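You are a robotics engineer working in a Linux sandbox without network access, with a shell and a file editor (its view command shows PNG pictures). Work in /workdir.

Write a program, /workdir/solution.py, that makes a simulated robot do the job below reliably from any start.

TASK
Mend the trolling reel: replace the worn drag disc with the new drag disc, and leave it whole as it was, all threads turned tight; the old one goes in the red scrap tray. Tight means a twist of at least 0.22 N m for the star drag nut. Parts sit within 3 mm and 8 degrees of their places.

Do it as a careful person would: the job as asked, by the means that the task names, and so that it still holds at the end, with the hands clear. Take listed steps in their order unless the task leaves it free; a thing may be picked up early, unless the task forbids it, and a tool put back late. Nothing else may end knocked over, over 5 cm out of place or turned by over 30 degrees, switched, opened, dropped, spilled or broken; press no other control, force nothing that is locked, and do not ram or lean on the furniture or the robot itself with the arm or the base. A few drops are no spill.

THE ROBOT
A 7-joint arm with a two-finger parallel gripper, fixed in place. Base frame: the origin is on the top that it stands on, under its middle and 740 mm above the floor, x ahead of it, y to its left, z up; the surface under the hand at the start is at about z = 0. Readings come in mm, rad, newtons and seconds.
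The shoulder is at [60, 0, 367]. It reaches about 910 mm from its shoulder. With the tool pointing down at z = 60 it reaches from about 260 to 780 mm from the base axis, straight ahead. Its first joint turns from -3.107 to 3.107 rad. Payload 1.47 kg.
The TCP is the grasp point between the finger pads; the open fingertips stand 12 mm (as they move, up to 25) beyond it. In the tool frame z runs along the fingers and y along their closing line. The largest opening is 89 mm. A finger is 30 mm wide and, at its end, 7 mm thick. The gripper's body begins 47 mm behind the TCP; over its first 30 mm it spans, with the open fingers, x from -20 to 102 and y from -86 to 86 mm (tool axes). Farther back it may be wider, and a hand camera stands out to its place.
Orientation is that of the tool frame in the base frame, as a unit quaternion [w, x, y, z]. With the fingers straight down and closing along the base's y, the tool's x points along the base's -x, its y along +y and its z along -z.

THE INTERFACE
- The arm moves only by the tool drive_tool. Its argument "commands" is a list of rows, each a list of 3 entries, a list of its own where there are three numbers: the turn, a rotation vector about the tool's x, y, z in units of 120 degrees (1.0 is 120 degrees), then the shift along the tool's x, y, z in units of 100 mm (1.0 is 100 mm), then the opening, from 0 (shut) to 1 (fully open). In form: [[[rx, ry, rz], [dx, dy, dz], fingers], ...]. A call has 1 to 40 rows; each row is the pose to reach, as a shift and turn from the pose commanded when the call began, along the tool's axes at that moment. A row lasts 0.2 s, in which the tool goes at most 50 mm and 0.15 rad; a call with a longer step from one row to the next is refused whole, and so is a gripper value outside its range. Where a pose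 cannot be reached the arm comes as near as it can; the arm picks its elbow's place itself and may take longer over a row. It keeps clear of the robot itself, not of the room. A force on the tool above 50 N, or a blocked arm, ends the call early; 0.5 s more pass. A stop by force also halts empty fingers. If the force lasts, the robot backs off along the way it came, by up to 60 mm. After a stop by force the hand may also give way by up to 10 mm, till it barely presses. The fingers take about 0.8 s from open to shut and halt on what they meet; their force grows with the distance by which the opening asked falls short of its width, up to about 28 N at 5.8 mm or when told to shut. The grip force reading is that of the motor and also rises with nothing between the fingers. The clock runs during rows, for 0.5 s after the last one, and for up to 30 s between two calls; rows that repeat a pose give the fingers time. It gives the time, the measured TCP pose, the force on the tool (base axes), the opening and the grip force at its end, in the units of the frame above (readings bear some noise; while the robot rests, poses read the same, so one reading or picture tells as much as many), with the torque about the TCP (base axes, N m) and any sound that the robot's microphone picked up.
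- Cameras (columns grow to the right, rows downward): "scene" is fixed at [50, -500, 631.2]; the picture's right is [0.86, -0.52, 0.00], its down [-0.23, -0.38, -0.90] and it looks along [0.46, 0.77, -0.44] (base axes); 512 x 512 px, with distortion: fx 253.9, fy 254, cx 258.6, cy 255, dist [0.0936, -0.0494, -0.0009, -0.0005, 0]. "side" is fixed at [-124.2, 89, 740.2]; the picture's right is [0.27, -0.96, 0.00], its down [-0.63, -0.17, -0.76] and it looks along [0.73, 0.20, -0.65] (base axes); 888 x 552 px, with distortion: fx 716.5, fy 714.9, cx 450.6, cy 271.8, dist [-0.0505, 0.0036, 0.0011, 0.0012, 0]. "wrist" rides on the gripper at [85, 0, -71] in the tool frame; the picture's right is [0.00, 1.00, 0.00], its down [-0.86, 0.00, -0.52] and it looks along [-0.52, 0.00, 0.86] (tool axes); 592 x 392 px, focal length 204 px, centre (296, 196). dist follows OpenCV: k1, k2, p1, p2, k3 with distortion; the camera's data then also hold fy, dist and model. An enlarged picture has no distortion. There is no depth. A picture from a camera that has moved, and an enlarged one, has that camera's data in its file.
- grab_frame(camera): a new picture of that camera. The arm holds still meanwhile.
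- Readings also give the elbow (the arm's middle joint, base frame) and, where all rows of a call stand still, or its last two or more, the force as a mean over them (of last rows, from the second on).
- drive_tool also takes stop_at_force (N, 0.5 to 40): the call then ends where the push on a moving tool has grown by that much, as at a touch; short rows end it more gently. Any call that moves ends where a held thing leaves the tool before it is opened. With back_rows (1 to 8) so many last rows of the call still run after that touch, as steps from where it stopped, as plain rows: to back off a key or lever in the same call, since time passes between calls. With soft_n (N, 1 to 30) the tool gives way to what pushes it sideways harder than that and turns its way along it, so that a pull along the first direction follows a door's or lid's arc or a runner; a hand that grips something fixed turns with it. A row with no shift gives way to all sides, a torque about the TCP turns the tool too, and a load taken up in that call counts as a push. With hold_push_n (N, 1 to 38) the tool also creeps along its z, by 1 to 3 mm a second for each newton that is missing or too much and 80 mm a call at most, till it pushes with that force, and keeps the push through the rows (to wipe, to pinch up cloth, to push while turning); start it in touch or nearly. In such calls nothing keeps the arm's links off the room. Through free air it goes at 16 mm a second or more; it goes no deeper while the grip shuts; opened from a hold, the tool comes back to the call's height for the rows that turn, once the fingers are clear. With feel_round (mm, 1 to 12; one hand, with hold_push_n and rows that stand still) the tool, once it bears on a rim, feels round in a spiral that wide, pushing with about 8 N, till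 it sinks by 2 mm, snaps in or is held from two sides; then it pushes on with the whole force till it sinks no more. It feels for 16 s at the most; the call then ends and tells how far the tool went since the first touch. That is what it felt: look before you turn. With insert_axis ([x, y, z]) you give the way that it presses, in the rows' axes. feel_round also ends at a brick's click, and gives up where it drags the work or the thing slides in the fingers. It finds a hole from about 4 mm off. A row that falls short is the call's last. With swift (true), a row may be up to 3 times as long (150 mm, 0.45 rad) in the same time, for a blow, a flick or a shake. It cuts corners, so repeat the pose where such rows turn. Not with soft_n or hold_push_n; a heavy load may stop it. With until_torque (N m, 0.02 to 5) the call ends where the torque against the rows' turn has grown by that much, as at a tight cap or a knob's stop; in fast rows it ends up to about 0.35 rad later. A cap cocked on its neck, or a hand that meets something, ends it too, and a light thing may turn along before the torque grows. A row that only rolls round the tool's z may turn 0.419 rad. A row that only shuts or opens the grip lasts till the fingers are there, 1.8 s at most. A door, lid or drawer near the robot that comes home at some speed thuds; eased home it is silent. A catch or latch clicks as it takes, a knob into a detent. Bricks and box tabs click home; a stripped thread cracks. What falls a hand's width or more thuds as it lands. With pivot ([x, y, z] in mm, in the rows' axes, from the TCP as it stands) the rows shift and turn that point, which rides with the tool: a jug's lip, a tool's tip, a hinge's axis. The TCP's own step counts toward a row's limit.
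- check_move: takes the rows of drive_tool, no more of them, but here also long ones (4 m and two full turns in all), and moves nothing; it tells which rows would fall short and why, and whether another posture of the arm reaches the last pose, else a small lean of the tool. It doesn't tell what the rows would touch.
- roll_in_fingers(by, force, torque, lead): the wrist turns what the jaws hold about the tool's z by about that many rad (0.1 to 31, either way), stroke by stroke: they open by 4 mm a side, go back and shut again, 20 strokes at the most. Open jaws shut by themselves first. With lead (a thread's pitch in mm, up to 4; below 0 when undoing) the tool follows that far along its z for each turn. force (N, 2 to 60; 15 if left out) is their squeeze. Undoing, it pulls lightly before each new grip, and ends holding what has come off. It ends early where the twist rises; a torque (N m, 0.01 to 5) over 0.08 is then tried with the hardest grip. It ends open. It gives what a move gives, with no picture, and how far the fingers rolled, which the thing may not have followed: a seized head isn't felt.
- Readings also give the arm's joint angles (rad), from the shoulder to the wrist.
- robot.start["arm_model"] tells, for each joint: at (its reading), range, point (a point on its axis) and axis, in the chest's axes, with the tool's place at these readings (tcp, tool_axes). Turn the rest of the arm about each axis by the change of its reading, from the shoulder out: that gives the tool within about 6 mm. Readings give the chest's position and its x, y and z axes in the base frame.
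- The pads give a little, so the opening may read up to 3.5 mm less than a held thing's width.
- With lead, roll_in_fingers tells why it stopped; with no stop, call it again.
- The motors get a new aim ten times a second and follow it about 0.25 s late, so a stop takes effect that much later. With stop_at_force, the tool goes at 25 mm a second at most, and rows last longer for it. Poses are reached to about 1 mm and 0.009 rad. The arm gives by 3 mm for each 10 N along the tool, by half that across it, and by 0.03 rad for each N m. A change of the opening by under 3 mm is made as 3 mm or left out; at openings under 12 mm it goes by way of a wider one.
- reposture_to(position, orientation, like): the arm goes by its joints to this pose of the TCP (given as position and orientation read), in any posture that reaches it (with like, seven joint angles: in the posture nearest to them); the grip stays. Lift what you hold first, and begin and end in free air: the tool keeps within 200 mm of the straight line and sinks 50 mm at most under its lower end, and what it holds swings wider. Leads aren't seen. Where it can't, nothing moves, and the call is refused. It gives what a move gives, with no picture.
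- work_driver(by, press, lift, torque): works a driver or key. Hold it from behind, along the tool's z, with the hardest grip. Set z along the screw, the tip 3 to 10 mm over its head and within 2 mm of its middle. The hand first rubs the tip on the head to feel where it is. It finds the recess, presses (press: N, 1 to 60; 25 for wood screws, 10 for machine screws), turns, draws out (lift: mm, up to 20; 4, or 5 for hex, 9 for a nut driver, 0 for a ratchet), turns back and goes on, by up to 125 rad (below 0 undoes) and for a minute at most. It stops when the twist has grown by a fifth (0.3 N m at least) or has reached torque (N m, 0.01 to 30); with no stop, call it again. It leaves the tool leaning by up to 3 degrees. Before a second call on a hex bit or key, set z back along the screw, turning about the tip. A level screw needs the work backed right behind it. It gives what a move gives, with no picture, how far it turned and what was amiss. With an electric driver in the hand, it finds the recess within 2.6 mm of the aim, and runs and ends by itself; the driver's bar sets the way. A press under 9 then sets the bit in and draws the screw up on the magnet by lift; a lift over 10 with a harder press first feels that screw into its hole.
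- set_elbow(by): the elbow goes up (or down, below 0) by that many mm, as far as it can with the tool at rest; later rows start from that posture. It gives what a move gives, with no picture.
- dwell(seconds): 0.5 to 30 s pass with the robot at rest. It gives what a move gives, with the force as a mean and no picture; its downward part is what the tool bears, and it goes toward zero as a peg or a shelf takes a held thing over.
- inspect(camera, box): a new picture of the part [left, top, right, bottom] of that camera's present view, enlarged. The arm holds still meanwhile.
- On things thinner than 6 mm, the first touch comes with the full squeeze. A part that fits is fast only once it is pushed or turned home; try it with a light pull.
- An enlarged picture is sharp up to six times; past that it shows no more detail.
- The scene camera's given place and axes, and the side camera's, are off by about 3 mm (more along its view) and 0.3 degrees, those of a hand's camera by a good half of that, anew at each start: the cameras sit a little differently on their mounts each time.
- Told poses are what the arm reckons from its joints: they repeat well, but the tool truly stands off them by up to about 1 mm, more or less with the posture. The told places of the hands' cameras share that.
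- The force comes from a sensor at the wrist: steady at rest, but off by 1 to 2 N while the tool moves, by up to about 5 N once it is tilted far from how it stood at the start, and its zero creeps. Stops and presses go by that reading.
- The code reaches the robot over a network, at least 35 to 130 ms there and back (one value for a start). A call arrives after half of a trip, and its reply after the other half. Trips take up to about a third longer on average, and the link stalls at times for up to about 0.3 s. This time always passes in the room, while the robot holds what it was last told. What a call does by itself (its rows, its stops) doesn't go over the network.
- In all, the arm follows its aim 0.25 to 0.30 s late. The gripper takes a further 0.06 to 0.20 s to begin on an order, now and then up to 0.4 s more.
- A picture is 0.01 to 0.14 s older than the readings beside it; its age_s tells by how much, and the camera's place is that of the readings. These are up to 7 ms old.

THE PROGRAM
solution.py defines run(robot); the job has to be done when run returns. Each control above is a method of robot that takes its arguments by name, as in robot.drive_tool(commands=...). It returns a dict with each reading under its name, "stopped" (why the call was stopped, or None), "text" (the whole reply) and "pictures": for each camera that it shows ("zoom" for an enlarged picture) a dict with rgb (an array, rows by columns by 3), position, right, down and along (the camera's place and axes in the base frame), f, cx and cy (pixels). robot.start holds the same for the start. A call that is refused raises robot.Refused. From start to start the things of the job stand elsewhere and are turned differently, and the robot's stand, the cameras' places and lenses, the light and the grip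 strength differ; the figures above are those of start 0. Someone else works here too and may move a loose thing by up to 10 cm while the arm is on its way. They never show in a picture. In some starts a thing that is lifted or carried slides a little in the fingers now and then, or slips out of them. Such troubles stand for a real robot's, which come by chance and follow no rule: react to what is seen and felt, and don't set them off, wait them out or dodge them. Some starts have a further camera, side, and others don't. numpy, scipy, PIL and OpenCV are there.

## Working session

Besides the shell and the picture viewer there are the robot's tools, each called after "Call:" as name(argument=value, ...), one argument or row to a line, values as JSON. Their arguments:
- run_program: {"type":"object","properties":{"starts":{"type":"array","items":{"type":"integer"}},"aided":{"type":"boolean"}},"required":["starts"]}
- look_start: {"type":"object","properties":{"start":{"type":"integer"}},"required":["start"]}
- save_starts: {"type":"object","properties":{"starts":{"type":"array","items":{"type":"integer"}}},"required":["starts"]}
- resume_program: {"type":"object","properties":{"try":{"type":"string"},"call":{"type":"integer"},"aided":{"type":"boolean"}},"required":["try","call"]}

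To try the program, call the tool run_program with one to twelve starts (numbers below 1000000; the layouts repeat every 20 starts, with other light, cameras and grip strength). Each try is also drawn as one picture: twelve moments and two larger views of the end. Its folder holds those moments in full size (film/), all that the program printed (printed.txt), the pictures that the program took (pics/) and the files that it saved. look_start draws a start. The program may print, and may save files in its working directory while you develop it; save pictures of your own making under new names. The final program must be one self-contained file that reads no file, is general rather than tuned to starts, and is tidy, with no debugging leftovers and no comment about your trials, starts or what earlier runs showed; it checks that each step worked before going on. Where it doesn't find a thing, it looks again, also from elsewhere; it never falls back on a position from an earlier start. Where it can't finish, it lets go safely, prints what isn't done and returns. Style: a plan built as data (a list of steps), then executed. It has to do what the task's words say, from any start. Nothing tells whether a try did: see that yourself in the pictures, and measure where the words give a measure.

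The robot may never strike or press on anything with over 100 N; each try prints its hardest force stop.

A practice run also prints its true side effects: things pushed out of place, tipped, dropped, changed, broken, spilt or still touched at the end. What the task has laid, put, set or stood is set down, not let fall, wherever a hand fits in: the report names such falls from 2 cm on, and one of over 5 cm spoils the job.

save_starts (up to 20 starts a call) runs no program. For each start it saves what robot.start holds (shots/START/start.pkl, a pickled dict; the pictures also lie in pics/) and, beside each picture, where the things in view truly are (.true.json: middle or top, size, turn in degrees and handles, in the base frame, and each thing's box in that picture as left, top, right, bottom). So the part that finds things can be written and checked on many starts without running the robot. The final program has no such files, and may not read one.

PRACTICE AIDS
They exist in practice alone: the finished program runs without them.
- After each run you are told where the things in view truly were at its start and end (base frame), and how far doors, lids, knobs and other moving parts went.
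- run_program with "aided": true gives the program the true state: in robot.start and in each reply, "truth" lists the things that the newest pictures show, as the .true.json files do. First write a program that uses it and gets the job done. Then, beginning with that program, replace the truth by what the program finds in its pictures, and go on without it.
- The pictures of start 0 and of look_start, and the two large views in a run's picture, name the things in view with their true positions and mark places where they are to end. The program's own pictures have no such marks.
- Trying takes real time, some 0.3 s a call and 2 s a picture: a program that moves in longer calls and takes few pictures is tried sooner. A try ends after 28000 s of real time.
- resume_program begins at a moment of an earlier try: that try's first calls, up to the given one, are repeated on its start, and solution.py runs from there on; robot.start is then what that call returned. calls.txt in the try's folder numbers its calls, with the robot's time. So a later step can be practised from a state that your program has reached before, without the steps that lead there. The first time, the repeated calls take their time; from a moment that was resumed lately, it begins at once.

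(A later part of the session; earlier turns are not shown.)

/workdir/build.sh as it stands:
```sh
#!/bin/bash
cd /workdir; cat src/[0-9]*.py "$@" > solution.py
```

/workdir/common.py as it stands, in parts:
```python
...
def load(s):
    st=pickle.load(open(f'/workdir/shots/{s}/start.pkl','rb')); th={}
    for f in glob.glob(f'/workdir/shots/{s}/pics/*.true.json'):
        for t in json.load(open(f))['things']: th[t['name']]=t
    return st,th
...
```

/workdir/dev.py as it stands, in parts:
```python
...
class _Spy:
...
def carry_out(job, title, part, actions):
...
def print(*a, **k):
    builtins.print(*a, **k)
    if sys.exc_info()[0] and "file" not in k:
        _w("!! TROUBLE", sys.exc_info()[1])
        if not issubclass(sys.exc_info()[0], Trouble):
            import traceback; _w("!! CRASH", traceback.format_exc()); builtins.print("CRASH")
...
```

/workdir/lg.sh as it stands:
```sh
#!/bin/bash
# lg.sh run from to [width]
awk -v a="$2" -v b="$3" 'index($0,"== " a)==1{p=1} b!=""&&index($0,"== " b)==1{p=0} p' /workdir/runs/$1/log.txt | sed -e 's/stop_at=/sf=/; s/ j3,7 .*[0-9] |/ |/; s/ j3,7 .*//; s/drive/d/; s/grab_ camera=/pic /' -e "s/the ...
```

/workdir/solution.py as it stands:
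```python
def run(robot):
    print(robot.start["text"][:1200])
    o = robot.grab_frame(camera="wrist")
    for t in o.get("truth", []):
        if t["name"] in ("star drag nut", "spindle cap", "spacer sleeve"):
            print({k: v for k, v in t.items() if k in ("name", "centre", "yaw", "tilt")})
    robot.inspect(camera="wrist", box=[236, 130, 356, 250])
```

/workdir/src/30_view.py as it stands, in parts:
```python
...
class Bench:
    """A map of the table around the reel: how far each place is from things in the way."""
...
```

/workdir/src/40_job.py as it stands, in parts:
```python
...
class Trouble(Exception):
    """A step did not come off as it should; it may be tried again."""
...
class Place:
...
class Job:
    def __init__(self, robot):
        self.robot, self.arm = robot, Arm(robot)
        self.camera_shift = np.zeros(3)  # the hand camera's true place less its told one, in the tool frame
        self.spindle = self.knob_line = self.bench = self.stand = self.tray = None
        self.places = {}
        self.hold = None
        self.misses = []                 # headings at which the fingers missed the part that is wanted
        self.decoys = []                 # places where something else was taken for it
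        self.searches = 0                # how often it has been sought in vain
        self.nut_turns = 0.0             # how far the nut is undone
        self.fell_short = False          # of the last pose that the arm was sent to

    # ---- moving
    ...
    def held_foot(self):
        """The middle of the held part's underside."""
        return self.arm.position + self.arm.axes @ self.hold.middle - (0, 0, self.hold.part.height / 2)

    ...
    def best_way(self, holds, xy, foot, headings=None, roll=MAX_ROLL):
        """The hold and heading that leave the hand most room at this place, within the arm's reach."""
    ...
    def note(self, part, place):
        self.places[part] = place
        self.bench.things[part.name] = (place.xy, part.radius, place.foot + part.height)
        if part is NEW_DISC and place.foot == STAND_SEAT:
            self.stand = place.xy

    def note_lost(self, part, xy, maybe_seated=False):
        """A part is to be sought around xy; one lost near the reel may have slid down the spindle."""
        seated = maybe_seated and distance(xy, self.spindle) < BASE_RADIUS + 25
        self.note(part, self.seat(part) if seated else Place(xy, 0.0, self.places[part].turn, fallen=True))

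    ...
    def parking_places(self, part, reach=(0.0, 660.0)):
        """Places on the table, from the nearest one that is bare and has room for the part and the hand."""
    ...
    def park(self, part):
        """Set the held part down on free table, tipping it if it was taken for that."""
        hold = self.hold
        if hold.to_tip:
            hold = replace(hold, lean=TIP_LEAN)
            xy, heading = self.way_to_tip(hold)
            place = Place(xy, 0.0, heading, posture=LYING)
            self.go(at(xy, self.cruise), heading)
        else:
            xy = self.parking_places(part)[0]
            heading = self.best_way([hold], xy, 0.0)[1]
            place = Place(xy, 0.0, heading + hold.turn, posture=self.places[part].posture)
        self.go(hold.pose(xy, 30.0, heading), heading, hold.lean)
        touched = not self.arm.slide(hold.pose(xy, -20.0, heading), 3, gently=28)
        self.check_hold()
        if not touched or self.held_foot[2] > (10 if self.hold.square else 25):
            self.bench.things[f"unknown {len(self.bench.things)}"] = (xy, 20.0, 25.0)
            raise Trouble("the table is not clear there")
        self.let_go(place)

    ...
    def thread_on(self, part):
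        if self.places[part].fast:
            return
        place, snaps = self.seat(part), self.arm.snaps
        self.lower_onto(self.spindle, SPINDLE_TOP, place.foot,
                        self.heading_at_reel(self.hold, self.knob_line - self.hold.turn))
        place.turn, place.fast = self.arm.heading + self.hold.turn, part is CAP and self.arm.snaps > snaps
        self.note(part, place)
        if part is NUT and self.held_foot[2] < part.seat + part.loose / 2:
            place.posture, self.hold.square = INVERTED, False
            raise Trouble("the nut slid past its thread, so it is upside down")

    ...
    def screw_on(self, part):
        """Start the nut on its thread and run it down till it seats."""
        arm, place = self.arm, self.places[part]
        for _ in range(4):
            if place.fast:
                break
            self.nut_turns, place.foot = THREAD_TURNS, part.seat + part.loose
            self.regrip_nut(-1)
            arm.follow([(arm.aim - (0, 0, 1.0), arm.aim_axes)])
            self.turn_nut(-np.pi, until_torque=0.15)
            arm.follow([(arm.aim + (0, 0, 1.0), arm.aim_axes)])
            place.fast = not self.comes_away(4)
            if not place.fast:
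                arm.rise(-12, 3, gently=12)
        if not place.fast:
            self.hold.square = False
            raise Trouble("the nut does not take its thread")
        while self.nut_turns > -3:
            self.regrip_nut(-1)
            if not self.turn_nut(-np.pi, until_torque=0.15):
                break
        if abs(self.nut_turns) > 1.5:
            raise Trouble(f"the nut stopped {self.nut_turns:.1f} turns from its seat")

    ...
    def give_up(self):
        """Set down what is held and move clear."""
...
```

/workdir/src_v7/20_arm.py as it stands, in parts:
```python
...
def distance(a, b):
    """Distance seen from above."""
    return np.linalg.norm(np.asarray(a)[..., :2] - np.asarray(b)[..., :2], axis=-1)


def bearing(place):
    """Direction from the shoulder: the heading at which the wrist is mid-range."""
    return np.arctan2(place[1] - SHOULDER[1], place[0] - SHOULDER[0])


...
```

```bash
cd /workdir && cp -r src src_v7b && python3 - <<'EOF'
p='src/40_job.py'; s=open(p).read()
def sub(a,b):
    global s
    assert s.count(a)==1,(s.count(a),a)
    s=s.replace(a,b)
sub('''        """Set the held part down on free table, tipping it if it was taken for that."""
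''','''        """Set the held part down on free table, tipping it if it was taken for that.

        One that stays on its side is laid so that the wrist can head for its top.
        """
''')
sub('''            xy = self.parking_places(part)[0]
            heading = self.best_way([hold], xy, 0.0)[1]
            place = Place(xy, 0.0, heading + hold.turn, posture=self.places[part].posture)
''','''            xy, posture = self.parking_places(part)[0], self.places[part].posture
            headings = bearing(xy) - hold.turn + np.linspace(-1.5, 1.5, 7) if posture == LYING else None
            heading = self.best_way([hold], xy, 0.0, headings)[1]
            place = Place(xy, 0.0, heading + hold.turn, posture=posture)
''')
sub('''        self.nut_turns = 0.0             # how far the nut is undone
''','''        self.nut_turns = 0.0             # how far the nut is undone
        self.nut_in_doubt = False        # it may have been turned over
''')
sub('''        seated = maybe_seated and distance(xy, self.spindle) < BASE_RADIUS + 25
''','''        self.nut_in_doubt |= part is NUT
        seated = maybe_seated and distance(xy, self.spindle) < BASE_RADIUS + 25
''')
sub('''        if part is NUT and self.held_foot[2] < part.seat + part.loose / 2:
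''','''        if part is NUT and self.nut_in_doubt and self.held_foot[2] < part.seat + part.loose / 2:
''')
sub('''            self.hold.square = False
            raise Trouble("the nut does not take its thread")
''','''            self.hold.square, self.nut_in_doubt = False, True
            raise Trouble("the nut does not take its thread")
''')
open(p,'w').write(s)
EOF
cat > res3.py <<'EOF'

def run(robot):
    import pickle
    r = _Spy(robot); pos = np.array(robot.start["position"])
    st = pickle.load(open("/workdir/runs/054_start218/state_265.pkl", "rb")); job = Job(r)
    parts = {p.name: p for p in (CAP, NUT, SLEEVE, RING, SPOOL, WORN_DISC, NEW_DISC)}
    job.places = {parts[k]: Place(**v) for k, v in st.pop("places").items()}
    job.bench = Bench.__new__(Bench); job.bench.__dict__.update(st.pop("bench")); st.pop("armstate")
    job.__dict__.update(st); job.note(CAP, Place(pos[:2], 0.0, fallen=True))
    for step in PLAN[-2:]:
        if not carry_out(job, *step):
            job.give_up(); print("Not done:", step[0]); return
    print("done")
EOF
./build.sh dev.py res3.py && python3 -c "import ast;ast.parse(open('solution.py').read())"
```

```text
(no output)
```

Call:
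resume_program(
  try="053_start218",
  call=301,
  aided=true,
)

```text
start 218: the program ran to its end; ended at 687 s after 59 calls; force stops 0; side effects: none; picture: runs/058_start218/film.png
truly, at the start (base frame, mm): new drag disc middle [567.0, 274.0, 17.0], turned 8.0 degrees; reel spool middle [380.0, 285.0, 63.0], turned 0.0 degrees; pressure ring middle [380.0, 285.0, 82.0], turned 0.0 degrees; spacer sleeve middle [380.0, 285.0, 93.0], turned 0.0 degrees; star drag nut middle [380.0, 285.0, 107.0], turned 0.0 degrees; spindle cap middle [380.0, 285.0, 127.0], turned 0.0 degrees; red scrap tray inside top [702.0, 189.0, 4.0], turned 29.0 degrees; leaflet middle [354.0, 538.0, 133.0], turned 4.0 degrees
truly, at the end (base frame, mm): new drag disc middle [380.0, 285.0, 37.0], turned 51.0 degrees; reel spool middle [380.0, 285.0, 63.0], turned 0.0 degrees; pressure ring middle [380.0, 285.0, 82.0], turned 0.0 degrees; spacer sleeve middle [380.0, 285.0, 93.0], turned 0.0 degrees; star drag nut middle [380.0, 285.0, 107.0], turned 49.0 degrees; spindle cap middle [380.0, 285.0, 127.0], turned 163.0 degrees; worn drag disc middle [704.0, 189.0, 7.0], turned -58.0 degrees; red scrap tray inside top [703.0, 189.0, 4.0], turned 29.0 degrees; leaflet middle [354.0, 538.0, 133.0], turned 4.0 degrees; peg stand middle [567.0, 274.0, 12.0], turned 8.0 degrees; red scrap tray middle [703.0, 189.0, 11.0], turned 29.0 degrees
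done
```

```bash
cd /workdir && ./lg.sh 058_start218 "push on" "" 150 | grep -E "FOUND|HEADING|TROUBLE|snap"
```

```text
   FOUND spindle cap [478.1 140.9] foot 0.0 turn 198 posture 1
   HEADING 18 (bearing 19) [ 0.   0.  19.5]
   HEADING -75 (bearing 19) [ 0.   0.  19.5]
   FOUND spindle cap [478.3 140.4] foot 0.0 turn 105 posture 1
   HEADING 105 (bearing 19) [-10.    0.   19.5]
   FOUND spindle cap [581.7  55.9] foot 0.0 turn 0 posture 0
   HEADING 6 (bearing 6) [ 0.   0.  19.5]
  56 d2  t682 p[381.2,285.3,159.4] F[-0.8,0.2,11.9] Tz0.01 w0.0 | heard: snap
```

```bash
cd /workdir && echo 'DROPS.update(nut=0.5, sleeve=0.3, cap=0.7)' > drops3.py && ./build.sh dev.py drops3.py && python3 -c "import ast;ast.parse(open('solution.py').read())"
```

```text
(no output)
```

Call:
run_program(
  starts=[100,101,102,103,104,105,106,107],
  aided=true,
)

```text
start 100: the program ran to its end; ended at 744 s after 375 calls; force stops 0; side effects: none; picture: runs/059_start100/film.png
truly, at the start (base frame, mm): new drag disc middle [502.0, 216.0, 17.0], turned -30.0 degrees; reel spool middle [380.0, 285.0, 63.0], turned 0.0 degrees; pressure ring middle [380.0, 285.0, 82.0], turned 0.0 degrees; spacer sleeve middle [380.0, 285.0, 93.0], turned 0.0 degrees; star drag nut middle [380.0, 285.0, 107.0], turned 0.0 degrees; spindle cap middle [380.0, 285.0, 127.0], turned 0.0 degrees; red scrap tray inside top [692.0, 269.0, 4.0], turned -23.0 degrees
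truly, at the end (base frame, mm): reel spool middle [381.0, 285.0, 63.0], turned 0.0 degrees; pressure ring middle [380.0, 285.0, 82.0], turned -73.0 degrees; star drag nut middle [380.0, 285.0, 107.0], turned 57.0 degrees; spindle cap middle [380.0, 285.0, 127.0], turned -173.0 degrees; worn drag disc middle [693.0, 271.0, 7.0], turned 101.0 degrees; red scrap tray inside top [692.0, 269.0, 4.0], turned -23.0 degrees; leaflet middle [480.0, 503.0, 133.0], turned -16.0 degrees; peg stand middle [502.0, 216.0, 12.0], turned -30.0 degrees; red scrap tray middle [692.0, 269.0, 11.0], turned -23.0 degrees
take off the cap: the spindle cap slipped out of the fingers
fit the pressure ring: the pressure ring slipped out of the fingers
fit the pressure ring: the fingers shut on 10 mm, not on the pressure ring
fit the sleeve: the spacer sleeve slipped out of the fingers
The reel is mended.

start 101: the program ran to its end; ended at 1472 s after 373 calls; force stops 0; side effects: none; picture: runs/059_start101/film.png
truly, at the start (base frame, mm): new drag disc middle [536.0, 239.0, 17.0], turned 3.0 degrees; reel spool middle [330.0, 285.0, 63.0], turned 0.0 degrees; pressure ring middle [330.0, 285.0, 82.0], turned 0.0 degrees; spacer sleeve middle [330.0, 285.0, 93.0], turned 0.0 degrees; star drag nut middle [330.0, 285.0, 107.0], turned 0.0 degrees; spindle cap middle [330.0, 285.0, 127.0], turned 0.0 degrees; red scrap tray inside top [667.0, 361.0, 4.0], turned -3.0 degrees; peg stand middle [536.0, 239.0, 12.0], turned 3.0 degrees; leaflet middle [352.0, 506.0, 133.0], turned 1.0 degrees
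truly, at the end (base frame, mm): new drag disc middle [536.0, 239.0, 17.0], turned 3.0 degrees; reel spool middle [330.0, 285.0, 63.0], turned 0.0 degrees; pressure ring middle [330.0, 285.0, 82.0], turned 0.0 degrees; spacer sleeve middle [330.0, 285.0, 93.0], turned 0.0 degrees; star drag nut middle [158.0, 114.0, 7.0], turned 176.0 degrees; spindle cap middle [426.0, 141.0, 9.0], turned -14.0 degrees; red scrap tray inside top [667.0, 361.0, 4.0], turned -3.0 degrees; leaflet middle [352.0, 506.0, 133.0], turned 1.0 degrees; peg stand middle [536.0, 239.0, 12.0], turned 3.0 degrees
take off the cap: the spindle cap slipped out of the fingers
take off the nut: the star drag nut slipped out of the fingers
take off the nut: the fingers shut on 8 mm, not on the star drag nut
take off the nut: the star drag nut is not to be seen
take off the nut: the fingers shut on 8 mm, not on the star drag nut
take off the nut: the star drag nut is not to be seen
take off the nut: the star drag nut is not to be seen
take off the nut: the star drag nut is not to be seen
take off the nut: the star drag nut is not to be seen
take off the nut: the star drag nut is not to be seen
Not done: take off the nut; take off the sleeve; take off the pressure ring; take off the spool; take off the worn disc; put the worn disc in the tray; fit the new disc; fit the spool; turn the spool as it was; fit the pressure ring; fit the sleeve; see that the spool has not turned; screw the nut tight; push on the cap; move the hand clear

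start 102: the program ran to its end; ended at 754 s after 395 calls; force stops 0; side effects: none; picture: runs/059_start102/film.png
truly, at the start (base frame, mm): new drag disc middle [274.0, -542.0, 17.0], turned -85.0 degrees; reel spool middle [285.0, -330.0, 63.0], turned -90.0 degrees; pressure ring middle [285.0, -330.0, 82.0], turned -90.0 degrees; spacer sleeve middle [285.0, -330.0, 93.0], turned -90.0 degrees; star drag nut middle [285.0, -330.0, 107.0], turned -90.0 degrees; spindle cap middle [285.0, -330.0, 127.0], turned -90.0 degrees; red scrap tray inside top [214.0, -694.0, 4.0], turned -76.0 degrees; peg stand middle [274.0, -542.0, 12.0], turned -85.0 degrees; red scrap tray middle [214.0, -694.0, 11.0], turned -76.0 degrees
truly, at the end (base frame, mm): new drag disc middle [285.0, -331.0, 37.0], turned -73.0 degrees; reel spool middle [285.0, -330.0, 63.0], turned -90.0 degrees; pressure ring middle [285.0, -330.0, 82.0], turned -90.0 degrees; spacer sleeve middle [285.0, -330.0, 93.0], turned -90.0 degrees; star drag nut middle [285.0, -330.0, 107.0], turned -35.0 degrees; spindle cap middle [285.0, -330.0, 127.0], turned -76.0 degrees; worn drag disc middle [212.0, -694.0, 7.0], turned -126.0 degrees; red scrap tray inside top [214.0, -695.0, 4.0], turned -76.0 degrees; leaflet middle [507.0, -312.0, 133.0], turned -79.0 degrees; peg stand middle [274.0, -542.0, 12.0], turned -85.0 degrees
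take off the cap: the spindle cap slipped out of the fingers
screw the nut tight: the fingers shut on 0 mm, not on the star drag nut
screw the nut tight: the star drag nut slipped out of the fingers
push on the cap: the spindle cap slipped out of the fingers
The reel is mended.

start 103: the program ran to its end; ended at 645 s after 339 calls; force stops 0; side effects: none; picture: runs/059_start103/film.png
truly, at the start (base frame, mm): new drag disc middle [230.0, -495.0, 17.0], turned -106.0 degrees; reel spool middle [285.0, -330.0, 63.0], turned -90.0 degrees; pressure ring middle [285.0, -330.0, 82.0], turned -90.0 degrees; spacer sleeve middle [285.0, -330.0, 93.0], turned -90.0 degrees; star drag nut middle [285.0, -330.0, 107.0], turned -90.0 degrees; spindle cap middle [285.0, -330.0, 127.0], turned -90.0 degrees; red scrap tray inside top [267.0, -670.0, 4.0], turned -69.0 degrees; leaflet middle [543.0, -305.0, 133.0], turned -93.0 degrees
truly, at the end (base frame, mm): new drag disc middle [284.0, -330.0, 37.0], turned 179.0 degrees; reel spool middle [285.0, -330.0, 63.0], turned -90.0 degrees; pressure ring middle [285.0, -330.0, 82.0], turned -90.0 degrees; spacer sleeve middle [285.0, -330.0, 93.0], turned -91.0 degrees; star drag nut middle [285.0, -330.0, 107.0], turned -36.0 degrees; spindle cap middle [285.0, -330.0, 127.0], turned -22.0 degrees; worn drag disc middle [264.0, -670.0, 7.0], turned -153.0 degrees; red scrap tray inside top [267.0, -670.0, 4.0], turned -69.0 degrees; leaflet middle [543.0, -305.0, 133.0], turned -93.0 degrees; peg stand middle [230.0, -495.0, 12.0], turned -106.0 degrees; red scrap tray middle [267.0, -670.0, 11.0], turned -69.0 degrees
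take off the cap: the spindle cap slipped out of the fingers
take off the cap: the fingers shut on 8 mm, not on the spindle cap
take off the nut: the star drag nut slipped out of the fingers
The reel is mended.

start 104: the program ran to its end; ended at 729 s after 370 calls; force stops 0; side effects: none; picture: runs/059_start104/film.png
truly, at the start (base frame, mm): new drag disc middle [511.0, 120.0, 17.0], turned -12.0 degrees; reel spool middle [330.0, 185.0, 63.0], turned 0.0 degrees; pressure ring middle [330.0, 185.0, 82.0], turned 0.0 degrees; spacer sleeve middle [330.0, 185.0, 93.0], turned 0.0 degrees; star drag nut middle [330.0, 185.0, 107.0], turned 0.0 degrees; spindle cap middle [330.0, 185.0, 127.0], turned 0.0 degrees; red scrap tray inside top [663.0, 278.0, 4.0], turned 15.0 degrees; leaflet middle [365.0, 473.0, 133.0], turned -1.0 degrees
truly, at the end (base frame, mm): new drag disc middle [330.0, 185.0, 37.0], turned -67.0 degrees; reel spool middle [330.0, 185.0, 63.0], turned 0.0 degrees; pressure ring middle [330.0, 185.0, 82.0], turned 0.0 degrees; spacer sleeve middle [330.0, 185.0, 93.0], turned 10.0 degrees; star drag nut middle [330.0, 185.0, 107.0], turned 58.0 degrees; spindle cap middle [330.0, 185.0, 127.0], turned 0.0 degrees; worn drag disc middle [663.0, 282.0, 7.0], turned 85.0 degrees; red scrap tray inside top [663.0, 279.0, 4.0], turned 15.0 degrees; peg stand middle [511.0, 120.0, 12.0], turned -12.0 degrees; leaflet middle [365.0, 473.0, 133.0], turned -1.0 degrees
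take off the nut: the star drag nut slipped out of the fingers
fit the sleeve: the spacer sleeve slipped out of the fingers
screw the nut tight: the star drag nut slipped out of the fingers
screw the nut tight: the fingers shut on 0 mm, not on the star drag nut
The reel is mended.

start 105: the program ran to its end; ended at 615 s after 228 calls; force stops 0; side effects: reel cap on the floor; picture: runs/059_start105/film.png
truly, at the start (base frame, mm): new drag disc middle [558.0, 307.0, 17.0], turned -8.0 degrees; reel spool middle [380.0, 285.0, 63.0], turned 0.0 degrees; pressure ring middle [380.0, 285.0, 82.0], turned 0.0 degrees; spacer sleeve middle [380.0, 285.0, 93.0], turned 0.0 degrees; star drag nut middle [380.0, 285.0, 107.0], turned 0.0 degrees; spindle cap middle [380.0, 285.0, 127.0], turned 0.0 degrees; red scrap tray inside top [561.0, 131.0, 4.0], turned 27.0 degrees; red scrap tray middle [561.0, 131.0, 11.0], turned 27.0 degrees
truly, at the end (base frame, mm): new drag disc middle [558.0, 307.0, 17.0], turned -8.0 degrees; reel spool middle [380.0, 285.0, 63.0], turned 0.0 degrees; pressure ring middle [380.0, 285.0, 82.0], turned 0.0 degrees; spacer sleeve middle [380.0, 285.0, 93.0], turned 0.0 degrees; star drag nut middle [380.0, 285.0, 107.0], turned 0.0 degrees; spindle cap middle [-22.0, -964.0, -732.0], turned 162.0 degrees; red scrap tray inside top [561.0, 131.0, 4.0], turned 27.0 degrees; red scrap tray middle [561.0, 131.0, 11.0], turned 27.0 degrees
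take off the cap: the spindle cap slipped out of the fingers
take off the cap: the spindle cap is not to be seen
take off the cap: the spindle cap is not to be seen
take off the cap: the spindle cap is not to be seen
take off the cap: the spindle cap is not to be seen
take off the cap: the spindle cap is not to be seen
take off the cap: the spindle cap is not to be seen
take off the cap: the spindle cap is not to be seen
take off the cap: the spindle cap is not to be seen
Not done: take off the cap; take off the nut; take off the sleeve; take off the pressure ring; take off the spool; take off the worn disc; put the worn disc in the tray; fit the new disc; fit the spool; turn the spool as it was; fit the pressure ring; fit the sleeve; see that the spool has not turned; screw the nut tight; push on the cap; move the hand clear

start 106: the program ran to its end; ended at 477 s after 228 calls; force stops 0; side effects: none; picture: runs/059_start106/film.png
truly, at the start (base frame, mm): new drag disc middle [184.0, 627.0, 17.0], turned 58.0 degrees; reel spool middle [102.0, 506.0, 63.0], turned 45.0 degrees; pressure ring middle [102.0, 506.0, 82.0], turned 45.0 degrees; spacer sleeve middle [102.0, 506.0, 93.0], turned 45.0 degrees; star drag nut middle [102.0, 506.0, 107.0], turned 45.0 degrees; spindle cap middle [102.0, 506.0, 127.0], turned 45.0 degrees; red scrap tray inside top [344.0, 558.0, 4.0], turned 38.0 degrees; leaflet middle [-112.0, 633.0, 133.0], turned 56.0 degrees
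truly, at the end (base frame, mm): new drag disc middle [184.0, 627.0, 17.0], turned 58.0 degrees; reel spool middle [102.0, 506.0, 63.0], turned 45.0 degrees; pressure ring middle [102.0, 506.0, 82.0], turned 45.0 degrees; spacer sleeve middle [102.0, 506.0, 93.0], turned 45.0 degrees; star drag nut middle [102.0, 506.0, 107.0], turned 45.0 degrees; spindle cap middle [157.0, 19.0, 8.0], turned -135.0 degrees; red scrap tray inside top [344.0, 558.0, 4.0], turned 38.0 degrees
take off the cap: the spindle cap slipped out of the fingers
take off the cap: the spindle cap is not to be seen
take off the cap: the spindle cap is not to be seen
take off the cap: the spindle cap is not to be seen
take off the cap: the spindle cap is not to be seen
take off the cap: the spindle cap is not to be seen
take off the cap: the spindle cap is not to be seen
take off the cap: the spindle cap is not to be seen
take off the cap: the spindle cap is not to be seen
Not done: take off the cap; take off the nut; take off the sleeve; take off the pressure ring; take off the spool; take off the worn disc; put the worn disc in the tray; fit the new disc; fit the spool; turn the spool as it was; fit the pressure ring; fit the sleeve; see that the spool has not turned; screw the nut tight; push on the cap; move the hand clear

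start 107: the program ran to its end; ended at 563 s after 290 calls; force stops 0; side effects: none; picture: runs/059_start107/film.png
truly, at the start (base frame, mm): new drag disc middle [502.0, 336.0, 17.0], turned -18.0 degrees; reel spool middle [330.0, 285.0, 63.0], turned 0.0 degrees; pressure ring middle [330.0, 285.0, 82.0], turned 0.0 degrees; spacer sleeve middle [330.0, 285.0, 93.0], turned 0.0 degrees; star drag nut middle [330.0, 285.0, 107.0], turned 0.0 degrees; spindle cap middle [330.0, 285.0, 127.0], turned 0.0 degrees; red scrap tray inside top [695.0, 226.0, 4.0], turned 14.0 degrees; leaflet middle [263.0, 551.0, 133.0], turned 6.0 degrees
truly, at the end (base frame, mm): new drag disc middle [330.0, 285.0, 37.0], turned 51.0 degrees; reel spool middle [330.0, 285.0, 63.0], turned 1.0 degrees; pressure ring middle [330.0, 285.0, 82.0], turned 0.0 degrees; spacer sleeve middle [330.0, 285.0, 93.0], turned 0.0 degrees; star drag nut middle [330.0, 285.0, 107.0], turned 56.0 degrees; spindle cap middle [330.0, 285.0, 127.0], turned -1.0 degrees; worn drag disc middle [695.0, 228.0, 7.0], turned 71.0 degrees; red scrap tray inside top [696.0, 226.0, 4.0], turned 14.0 degrees; leaflet middle [263.0, 551.0, 133.0], turned 6.0 degrees; peg stand middle [502.0, 336.0, 12.0], turned -18.0 degrees
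The reel is mended.
```

```bash
cd /workdir && ./build.sh && rm -rf src_v8 && cp -r src src_v8 && python3 -c "import solution; print('imports ok')" && diff solution_final_053.py solution.py; awk 'length>120' solution.py | wc -l; grep -nE "truth|open\(|pickle|_Spy|DROPS|log\.txt" solution.py; wc -l solution.py
```

```text
imports ok
662a663
>         self.nut_in_doubt = False        # it may have been turned over
881a883
>         self.nut_in_doubt |= part is NUT
1189c1191,1194
<         """Set the held part down on free table, tipping it if it was taken for that."""
---
>         """Set the held part down on free table, tipping it if it was taken for that.
> 
>         One that stays on its side is laid so that the wrist can head for its top.
>         """
1197,1199c1202,1205
<             xy = self.parking_places(part)[0]
<             heading = self.best_way([hold], xy, 0.0)[1]
<             place = Place(xy, 0.0, heading + hold.turn, posture=self.places[part].posture)
---
>             xy, posture = self.parking_places(part)[0], self.places[part].posture
>             headings = bearing(xy) - hold.turn + np.linspace(-1.5, 1.5, 7) if posture == LYING else None
>             heading = self.best_way([hold], xy, 0.0, headings)[1]
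>             place = Place(xy, 0.0, heading + hold.turn, posture=posture)
1261c1267
<         if part is NUT and self.held_foot[2] < part.seat + part.loose / 2:
---
>         if part is NUT and self.nut_in_doubt and self.held_foot[2] < part.seat + part.loose / 2:
1296c1302
<             self.hold.square = False
---
>             self.hold.square, self.nut_in_doubt = False, True
0
1419 solution.py
```

Call:
run_program(
  starts=[224,225,226,227,228,229,230,231,232,233,234,235],
  aided=false,
)

```text
start 224: the program ran to its end; ended at 563 s after 289 calls; force stops 0; side effects: none; picture: runs/060_start224/film.png
truly, at the start (base frame, mm): new drag disc middle [511.0, 120.0, 17.0], turned -12.0 degrees; reel spool middle [330.0, 185.0, 63.0], turned 0.0 degrees; pressure ring middle [330.0, 185.0, 82.0], turned 0.0 degrees; spacer sleeve middle [330.0, 185.0, 93.0], turned 0.0 degrees; star drag nut middle [330.0, 185.0, 107.0], turned 0.0 degrees; spindle cap middle [330.0, 185.0, 127.0], turned 0.0 degrees; red scrap tray inside top [663.0, 278.0, 4.0], turned 15.0 degrees; peg stand middle [511.0, 120.0, 12.0], turned -12.0 degrees
truly, at the end (base frame, mm): new drag disc middle [330.0, 185.0, 37.0], turned -37.0 degrees; reel spool middle [331.0, 185.0, 63.0], turned 0.0 degrees; pressure ring middle [331.0, 185.0, 82.0], turned 0.0 degrees; spacer sleeve middle [330.0, 185.0, 93.0], turned 0.0 degrees; star drag nut middle [330.0, 185.0, 107.0], turned 51.0 degrees; spindle cap middle [330.0, 185.0, 127.0], turned 16.0 degrees; worn drag disc middle [664.0, 282.0, 7.0], turned 69.0 degrees; red scrap tray inside top [663.0, 278.0, 4.0], turned 15.0 degrees; peg stand middle [511.0, 120.0, 12.0], turned -12.0 degrees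; leaflet middle [365.0, 473.0, 133.0], turned -1.0 degrees
The reel is mended.

start 225: the program ran to its end; ended at 595 s after 290 calls; force stops 0; side effects: none; picture: runs/060_start225/film.png
truly, at the start (base frame, mm): new drag disc middle [558.0, 307.0, 17.0], turned -8.0 degrees; reel spool middle [380.0, 285.0, 63.0], turned 0.0 degrees; pressure ring middle [380.0, 285.0, 82.0], turned 0.0 degrees; spacer sleeve middle [380.0, 285.0, 93.0], turned 0.0 degrees; star drag nut middle [380.0, 285.0, 107.0], turned 0.0 degrees; spindle cap middle [380.0, 285.0, 127.0], turned 0.0 degrees; red scrap tray inside top [561.0, 131.0, 4.0], turned 27.0 degrees; red scrap tray middle [561.0, 131.0, 11.0], turned 27.0 degrees
truly, at the end (base frame, mm): new drag disc middle [380.0, 285.0, 37.0], turned 18.0 degrees; reel spool middle [380.0, 285.0, 63.0], turned 0.0 degrees; pressure ring middle [380.0, 285.0, 82.0], turned 0.0 degrees; spacer sleeve middle [380.0, 285.0, 93.0], turned 0.0 degrees; star drag nut middle [380.0, 285.0, 107.0], turned 58.0 degrees; spindle cap middle [380.0, 285.0, 127.0], turned 0.0 degrees; worn drag disc middle [562.0, 131.0, 7.0], turned -17.0 degrees; red scrap tray inside top [561.0, 131.0, 4.0], turned 27.0 degrees; leaflet middle [447.0, 506.0, 133.0], turned -7.0 degrees; peg stand middle [558.0, 307.0, 12.0], turned -8.0 degrees; red scrap tray middle [561.0, 131.0, 11.0], turned 27.0 degrees
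The reel is mended.

start 226: the program ran to its end; ended at 554 s after 293 calls; force stops 0; side effects: none; picture: runs/060_start226/film.png
truly, at the start (base frame, mm): new drag disc middle [184.0, 627.0, 17.0], turned 58.0 degrees; reel spool middle [102.0, 506.0, 63.0], turned 45.0 degrees; pressure ring middle [102.0, 506.0, 82.0], turned 45.0 degrees; spacer sleeve middle [102.0, 506.0, 93.0], turned 45.0 degrees; star drag nut middle [102.0, 506.0, 107.0], turned 45.0 degrees; spindle cap middle [102.0, 506.0, 127.0], turned 45.0 degrees; red scrap tray inside top [344.0, 558.0, 4.0], turned 38.0 degrees; leaflet middle [-112.0, 633.0, 133.0], turned 56.0 degrees
truly, at the end (base frame, mm): new drag disc middle [102.0, 506.0, 37.0], turned 139.0 degrees; reel spool middle [102.0, 506.0, 63.0], turned 46.0 degrees; pressure ring middle [103.0, 506.0, 82.0], turned 45.0 degrees; spacer sleeve middle [102.0, 506.0, 93.0], turned 45.0 degrees; star drag nut middle [102.0, 506.0, 107.0], turned 93.0 degrees; spindle cap middle [102.0, 506.0, 127.0], turned 45.0 degrees; worn drag disc middle [343.0, 561.0, 7.0], turned 130.0 degrees; red scrap tray inside top [344.0, 558.0, 4.0], turned 38.0 degrees; leaflet middle [-112.0, 633.0, 133.0], turned 56.0 degrees; peg stand middle [184.0, 627.0, 12.0], turned 58.0 degrees; red scrap tray middle [344.0, 558.0, 11.0], turned 38.0 degrees
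The reel is mended.

start 227: the program ran to its end; ended at 549 s after 281 calls; force stops 0; side effects: none; picture: runs/060_start227/film.png
truly, at the start (base frame, mm): new drag disc middle [502.0, 336.0, 17.0], turned -18.0 degrees; reel spool middle [330.0, 285.0, 63.0], turned 0.0 degrees; pressure ring middle [330.0, 285.0, 82.0], turned 0.0 degrees; spacer sleeve middle [330.0, 285.0, 93.0], turned 0.0 degrees; star drag nut middle [330.0, 285.0, 107.0], turned 0.0 degrees; spindle cap middle [330.0, 285.0, 127.0], turned 0.0 degrees; red scrap tray inside top [695.0, 226.0, 4.0], turned 14.0 degrees; leaflet middle [263.0, 551.0, 133.0], turned 6.0 degrees
truly, at the end (base frame, mm): new drag disc middle [330.0, 285.0, 37.0], turned 96.0 degrees; reel spool middle [330.0, 285.0, 63.0], turned 0.0 degrees; pressure ring middle [330.0, 285.0, 82.0], turned 0.0 degrees; spacer sleeve middle [330.0, 285.0, 93.0], turned -14.0 degrees; star drag nut middle [330.0, 285.0, 107.0], turned 59.0 degrees; spindle cap middle [330.0, 285.0, 127.0], turned -2.0 degrees; worn drag disc middle [694.0, 230.0, 7.0], turned 62.0 degrees; red scrap tray inside top [696.0, 226.0, 4.0], turned 14.0 degrees; leaflet middle [263.0, 551.0, 133.0], turned 6.0 degrees; peg stand middle [502.0, 336.0, 12.0], turned -18.0 degrees
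The reel is mended.

start 228: the program ran to its end; ended at 656 s after 330 calls; force stops 0; side effects: none; picture: runs/060_start228/film.png
truly, at the start (base frame, mm): new drag disc middle [499.0, 121.0, 17.0], turned 32.0 degrees; reel spool middle [330.0, 185.0, 63.0], turned 0.0 degrees; pressure ring middle [330.0, 185.0, 82.0], turned 0.0 degrees; spacer sleeve middle [330.0, 185.0, 93.0], turned 0.0 degrees; star drag nut middle [330.0, 185.0, 107.0], turned 0.0 degrees; spindle cap middle [330.0, 185.0, 127.0], turned 0.0 degrees; red scrap tray inside top [674.0, 105.0, 4.0], turned 8.0 degrees; leaflet middle [405.0, 458.0, 133.0], turned 2.0 degrees
truly, at the end (base frame, mm): new drag disc middle [330.0, 185.0, 37.0], turned 96.0 degrees; reel spool middle [330.0, 185.0, 63.0], turned 0.0 degrees; pressure ring middle [330.0, 185.0, 82.0], turned 0.0 degrees; spacer sleeve middle [330.0, 185.0, 93.0], turned 25.0 degrees; star drag nut middle [330.0, 185.0, 107.0], turned 57.0 degrees; spindle cap middle [330.0, 185.0, 127.0], turned -22.0 degrees; worn drag disc middle [674.0, 107.0, 7.0], turned 79.0 degrees; red scrap tray inside top [674.0, 105.0, 4.0], turned 8.0 degrees; peg stand middle [499.0, 121.0, 12.0], turned 32.0 degrees; leaflet middle [405.0, 458.0, 133.0], turned 2.0 degrees
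fit the sleeve: the spacer sleeve slipped out of the fingers
fit the sleeve: the fingers shut on 0 mm, not on the spacer sleeve
The reel is mended.

start 229: the program ran to its end; ended at 567 s after 294 calls; force stops 0; side effects: none; picture: runs/060_start229/film.png
truly, at the start (base frame, mm): new drag disc middle [499.0, 171.0, 17.0], turned 12.0 degrees; reel spool middle [330.0, 235.0, 63.0], turned 0.0 degrees; pressure ring middle [330.0, 235.0, 82.0], turned 0.0 degrees; spacer sleeve middle [330.0, 235.0, 93.0], turned 0.0 degrees; star drag nut middle [330.0, 235.0, 107.0], turned 0.0 degrees; spindle cap middle [330.0, 235.0, 127.0], turned 0.0 degrees; red scrap tray inside top [705.0, 286.0, 4.0], turned 9.0 degrees; peg stand middle [499.0, 171.0, 12.0], turned 12.0 degrees
truly, at the end (base frame, mm): reel spool middle [330.0, 235.0, 63.0], turned 0.0 degrees; pressure ring middle [330.0, 235.0, 82.0], turned 0.0 degrees; star drag nut middle [330.0, 235.0, 107.0], turned 56.0 degrees; spindle cap middle [330.0, 235.0, 127.0], turned 0.0 degrees; worn drag disc middle [704.0, 289.0, 7.0], turned 93.0 degrees; red scrap tray inside top [705.0, 286.0, 4.0], turned 9.0 degrees; peg stand middle [499.0, 171.0, 12.0], turned 12.0 degrees; leaflet middle [459.0, 490.0, 133.0], turned -5.0 degrees
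fit the sleeve: the fingers shut on 0 mm, not on the spacer sleeve
The reel is mended.

start 230: the program ran to its end; ended at 544 s after 296 calls; force stops 0; side effects: none; picture: runs/060_start230/film.png
truly, at the start (base frame, mm): new drag disc middle [312.0, 344.0, 17.0], turned -107.0 degrees; reel spool middle [285.0, 570.0, 63.0], turned -90.0 degrees; pressure ring middle [285.0, 570.0, 82.0], turned -90.0 degrees; spacer sleeve middle [285.0, 570.0, 93.0], turned -90.0 degrees; star drag nut middle [285.0, 570.0, 107.0], turned -90.0 degrees; spindle cap middle [285.0, 570.0, 127.0], turned -90.0 degrees; red scrap tray inside top [403.0, 227.0, 4.0], turned -94.0 degrees; peg stand middle [312.0, 344.0, 12.0], turned -107.0 degrees; leaflet middle [574.0, 540.0, 133.0], turned -89.0 degrees; red scrap tray middle [403.0, 227.0, 11.0], turned -94.0 degrees
truly, at the end (base frame, mm): new drag disc middle [285.0, 570.0, 37.0], turned 0.0 degrees; reel spool middle [285.0, 570.0, 63.0], turned -94.0 degrees; pressure ring middle [285.0, 570.0, 82.0], turned -97.0 degrees; spacer sleeve middle [285.0, 570.0, 93.0], turned -88.0 degrees; star drag nut middle [285.0, 570.0, 107.0], turned 27.0 degrees; spindle cap middle [285.0, 570.0, 127.0], turned -91.0 degrees; worn drag disc middle [407.0, 228.0, 7.0], turned 108.0 degrees; red scrap tray inside top [403.0, 227.0, 4.0], turned -94.0 degrees; leaflet middle [574.0, 540.0, 133.0], turned -89.0 degrees; peg stand middle [312.0, 344.0, 12.0], turned -107.0 degrees
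The reel is mended.

start 231: the program ran to its end; ended at 844 s after 345 calls; force stops 0; side effects: reel spool on the floor; picture: runs/060_start231/film.png
truly, at the start (base frame, mm): new drag disc middle [496.0, 332.0, 17.0], turned -27.0 degrees; reel spool middle [330.0, 285.0, 63.0], turned 0.0 degrees; pressure ring middle [330.0, 285.0, 82.0], turned 0.0 degrees; spacer sleeve middle [330.0, 285.0, 93.0], turned 0.0 degrees; star drag nut middle [330.0, 285.0, 107.0], turned 0.0 degrees; spindle cap middle [330.0, 285.0, 127.0], turned 0.0 degrees; red scrap tray inside top [665.0, 301.0, 4.0], turned 3.0 degrees; leaflet middle [348.0, 523.0, 133.0], turned -9.0 degrees; peg stand middle [496.0, 332.0, 12.0], turned -27.0 degrees
truly, at the end (base frame, mm): new drag disc middle [330.0, 285.0, 37.0], turned -10.0 degrees; reel spool middle [-59.0, 452.0, -717.0], turned 94.0 degrees; pressure ring middle [530.0, 230.0, 4.0], turned 26.0 degrees; spacer sleeve middle [323.0, 109.0, 7.0], turned 23.0 degrees; star drag nut middle [413.0, 114.0, 7.0], turned 79.0 degrees; spindle cap middle [474.0, 190.0, 8.0], turned 25.0 degrees; red scrap tray inside top [665.0, 301.0, 4.0], turned 3.0 degrees; peg stand middle [496.0, 332.0, 12.0], turned -27.0 degrees
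fit the spool: the reel spool slipped out of the fingers
fit the spool: the fingers shut on 10 mm, not on the reel spool
fit the spool: the reel spool is not to be seen
fit the spool: the fingers shut on 10 mm, not on the reel spool
fit the spool: the reel spool is not to be seen
fit the spool: the reel spool is not to be seen
fit the spool: the reel spool is not to be seen
fit the spool: the reel spool is not to be seen
fit the spool: the reel spool is not to be seen
Not done: fit the spool; turn the spool as it was; fit the pressure ring; fit the sleeve; see that the spool has not turned; screw the nut tight; push on the cap; move the hand clear

start 232: the program ran to its end; ended at 589 s after 317 calls; force stops 0; side effects: none; picture: runs/060_start232/film.png
truly, at the start (base frame, mm): new drag disc middle [512.0, 275.0, 17.0], turned -29.0 degrees; reel spool middle [330.0, 285.0, 63.0], turned 0.0 degrees; pressure ring middle [330.0, 285.0, 82.0], turned 0.0 degrees; spacer sleeve middle [330.0, 285.0, 93.0], turned 0.0 degrees; star drag nut middle [330.0, 285.0, 107.0], turned 0.0 degrees; spindle cap middle [330.0, 285.0, 127.0], turned 0.0 degrees; red scrap tray inside top [635.0, 281.0, 4.0], turned -8.0 degrees
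truly, at the end (base frame, mm): reel spool middle [330.0, 285.0, 63.0], turned 0.0 degrees; pressure ring middle [330.0, 285.0, 82.0], turned -37.0 degrees; star drag nut middle [330.0, 285.0, 107.0], turned 54.0 degrees; spindle cap middle [330.0, 285.0, 127.0], turned -24.0 degrees; worn drag disc middle [636.0, 283.0, 7.0], turned 124.0 degrees; red scrap tray inside top [635.0, 281.0, 4.0], turned -8.0 degrees; leaflet middle [263.0, 494.0, 133.0], turned 3.0 degrees; peg stand middle [512.0, 275.0, 12.0], turned -29.0 degrees; red scrap tray middle [635.0, 281.0, 11.0], turned -8.0 degrees
take off the sleeve: the spacer sleeve slipped out of the fingers
fit the pressure ring: the fingers shut on 0 mm, not on the pressure ring
The reel is mended.

start 233: the program ran to its end; ended at 578 s after 286 calls; force stops 0; side effects: none; picture: runs/060_start233/film.png
truly, at the start (base frame, mm): new drag disc middle [487.0, 164.0, 17.0], turned 36.0 degrees; reel spool middle [330.0, 235.0, 63.0], turned 0.0 degrees; pressure ring middle [330.0, 235.0, 82.0], turned 0.0 degrees; spacer sleeve middle [330.0, 235.0, 93.0], turned 0.0 degrees; star drag nut middle [330.0, 235.0, 107.0], turned 0.0 degrees; spindle cap middle [330.0, 235.0, 127.0], turned 0.0 degrees; red scrap tray inside top [709.0, 217.0, 4.0], turned 31.0 degrees; leaflet middle [419.0, 447.0, 133.0], turned -8.0 degrees; peg stand middle [487.0, 164.0, 12.0], turned 36.0 degrees
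truly, at the end (base frame, mm): reel spool middle [330.0, 235.0, 63.0], turned 0.0 degrees; pressure ring middle [331.0, 235.0, 82.0], turned 0.0 degrees; star drag nut middle [330.0, 235.0, 107.0], turned 55.0 degrees; spindle cap middle [330.0, 235.0, 127.0], turned 0.0 degrees; worn drag disc middle [711.0, 216.0, 7.0], turned -8.0 degrees; red scrap tray inside top [708.0, 217.0, 4.0], turned 31.0 degrees; leaflet middle [419.0, 447.0, 133.0], turned -8.0 degrees; peg stand middle [487.0, 164.0, 12.0], turned 36.0 degrees
The reel is mended.

start 234: the program ran to its end; ended at 546 s after 295 calls; force stops 0; side effects: none; picture: runs/060_start234/film.png
truly, at the start (base frame, mm): new drag disc middle [551.0, -446.0, 17.0], turned -33.0 degrees; reel spool middle [435.0, -315.0, 63.0], turned -45.0 degrees; pressure ring middle [435.0, -315.0, 82.0], turned -45.0 degrees; spacer sleeve middle [435.0, -315.0, 93.0], turned -45.0 degrees; star drag nut middle [435.0, -315.0, 107.0], turned -45.0 degrees; spindle cap middle [435.0, -315.0, 127.0], turned -45.0 degrees; red scrap tray inside top [435.0, -517.0, 4.0], turned -78.0 degrees; leaflet middle [517.0, -77.0, 133.0], turned -39.0 degrees; red scrap tray middle [435.0, -517.0, 11.0], turned -78.0 degrees; peg stand middle [551.0, -446.0, 12.0], turned -33.0 degrees
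truly, at the end (base frame, mm): new drag disc middle [435.0, -315.0, 37.0], turned 59.0 degrees; reel spool middle [435.0, -315.0, 63.0], turned -45.0 degrees; pressure ring middle [435.0, -315.0, 82.0], turned -45.0 degrees; spacer sleeve middle [435.0, -315.0, 93.0], turned -45.0 degrees; star drag nut middle [435.0, -315.0, 107.0], turned -10.0 degrees; spindle cap middle [435.0, -315.0, 127.0], turned -44.0 degrees; worn drag disc middle [437.0, -517.0, 7.0], turned 36.0 degrees; red scrap tray inside top [435.0, -517.0, 4.0], turned -78.0 degrees; leaflet middle [517.0, -77.0, 133.0], turned -39.0 degrees; peg stand middle [551.0, -446.0, 12.0], turned -33.0 degrees; red scrap tray middle [435.0, -517.0, 11.0], turned -78.0 degrees
The reel is mended.

start 235: the program ran to its end; ended at 545 s after 299 calls; force stops 0; side effects: none; picture: runs/060_start235/film.png
truly, at the start (base frame, mm): new drag disc middle [455.0, 239.0, 17.0], turned -21.0 degrees; reel spool middle [280.0, 285.0, 63.0], turned 0.0 degrees; pressure ring middle [280.0, 285.0, 82.0], turned 0.0 degrees; spacer sleeve middle [280.0, 285.0, 93.0], turned 0.0 degrees; star drag nut middle [280.0, 285.0, 107.0], turned 0.0 degrees; spindle cap middle [280.0, 285.0, 127.0], turned 0.0 degrees; red scrap tray inside top [623.0, 312.0, 4.0], turned -33.0 degrees; leaflet middle [180.0, 497.0, 133.0], turned 2.0 degrees
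truly, at the end (base frame, mm): new drag disc middle [280.0, 285.0, 37.0], turned -138.0 degrees; reel spool middle [280.0, 285.0, 63.0], turned 1.0 degrees; pressure ring middle [280.0, 285.0, 82.0], turned 0.0 degrees; spacer sleeve middle [280.0, 285.0, 93.0], turned 0.0 degrees; star drag nut middle [280.0, 285.0, 107.0], turned 51.0 degrees; spindle cap middle [280.0, 285.0, 127.0], turned 0.0 degrees; worn drag disc middle [625.0, 315.0, 7.0], turned 93.0 degrees; red scrap tray inside top [623.0, 312.0, 4.0], turned -33.0 degrees; leaflet middle [180.0, 497.0, 133.0], turned 2.0 degrees; peg stand middle [455.0, 239.0, 12.0], turned -21.0 degrees
The reel is mended.
```

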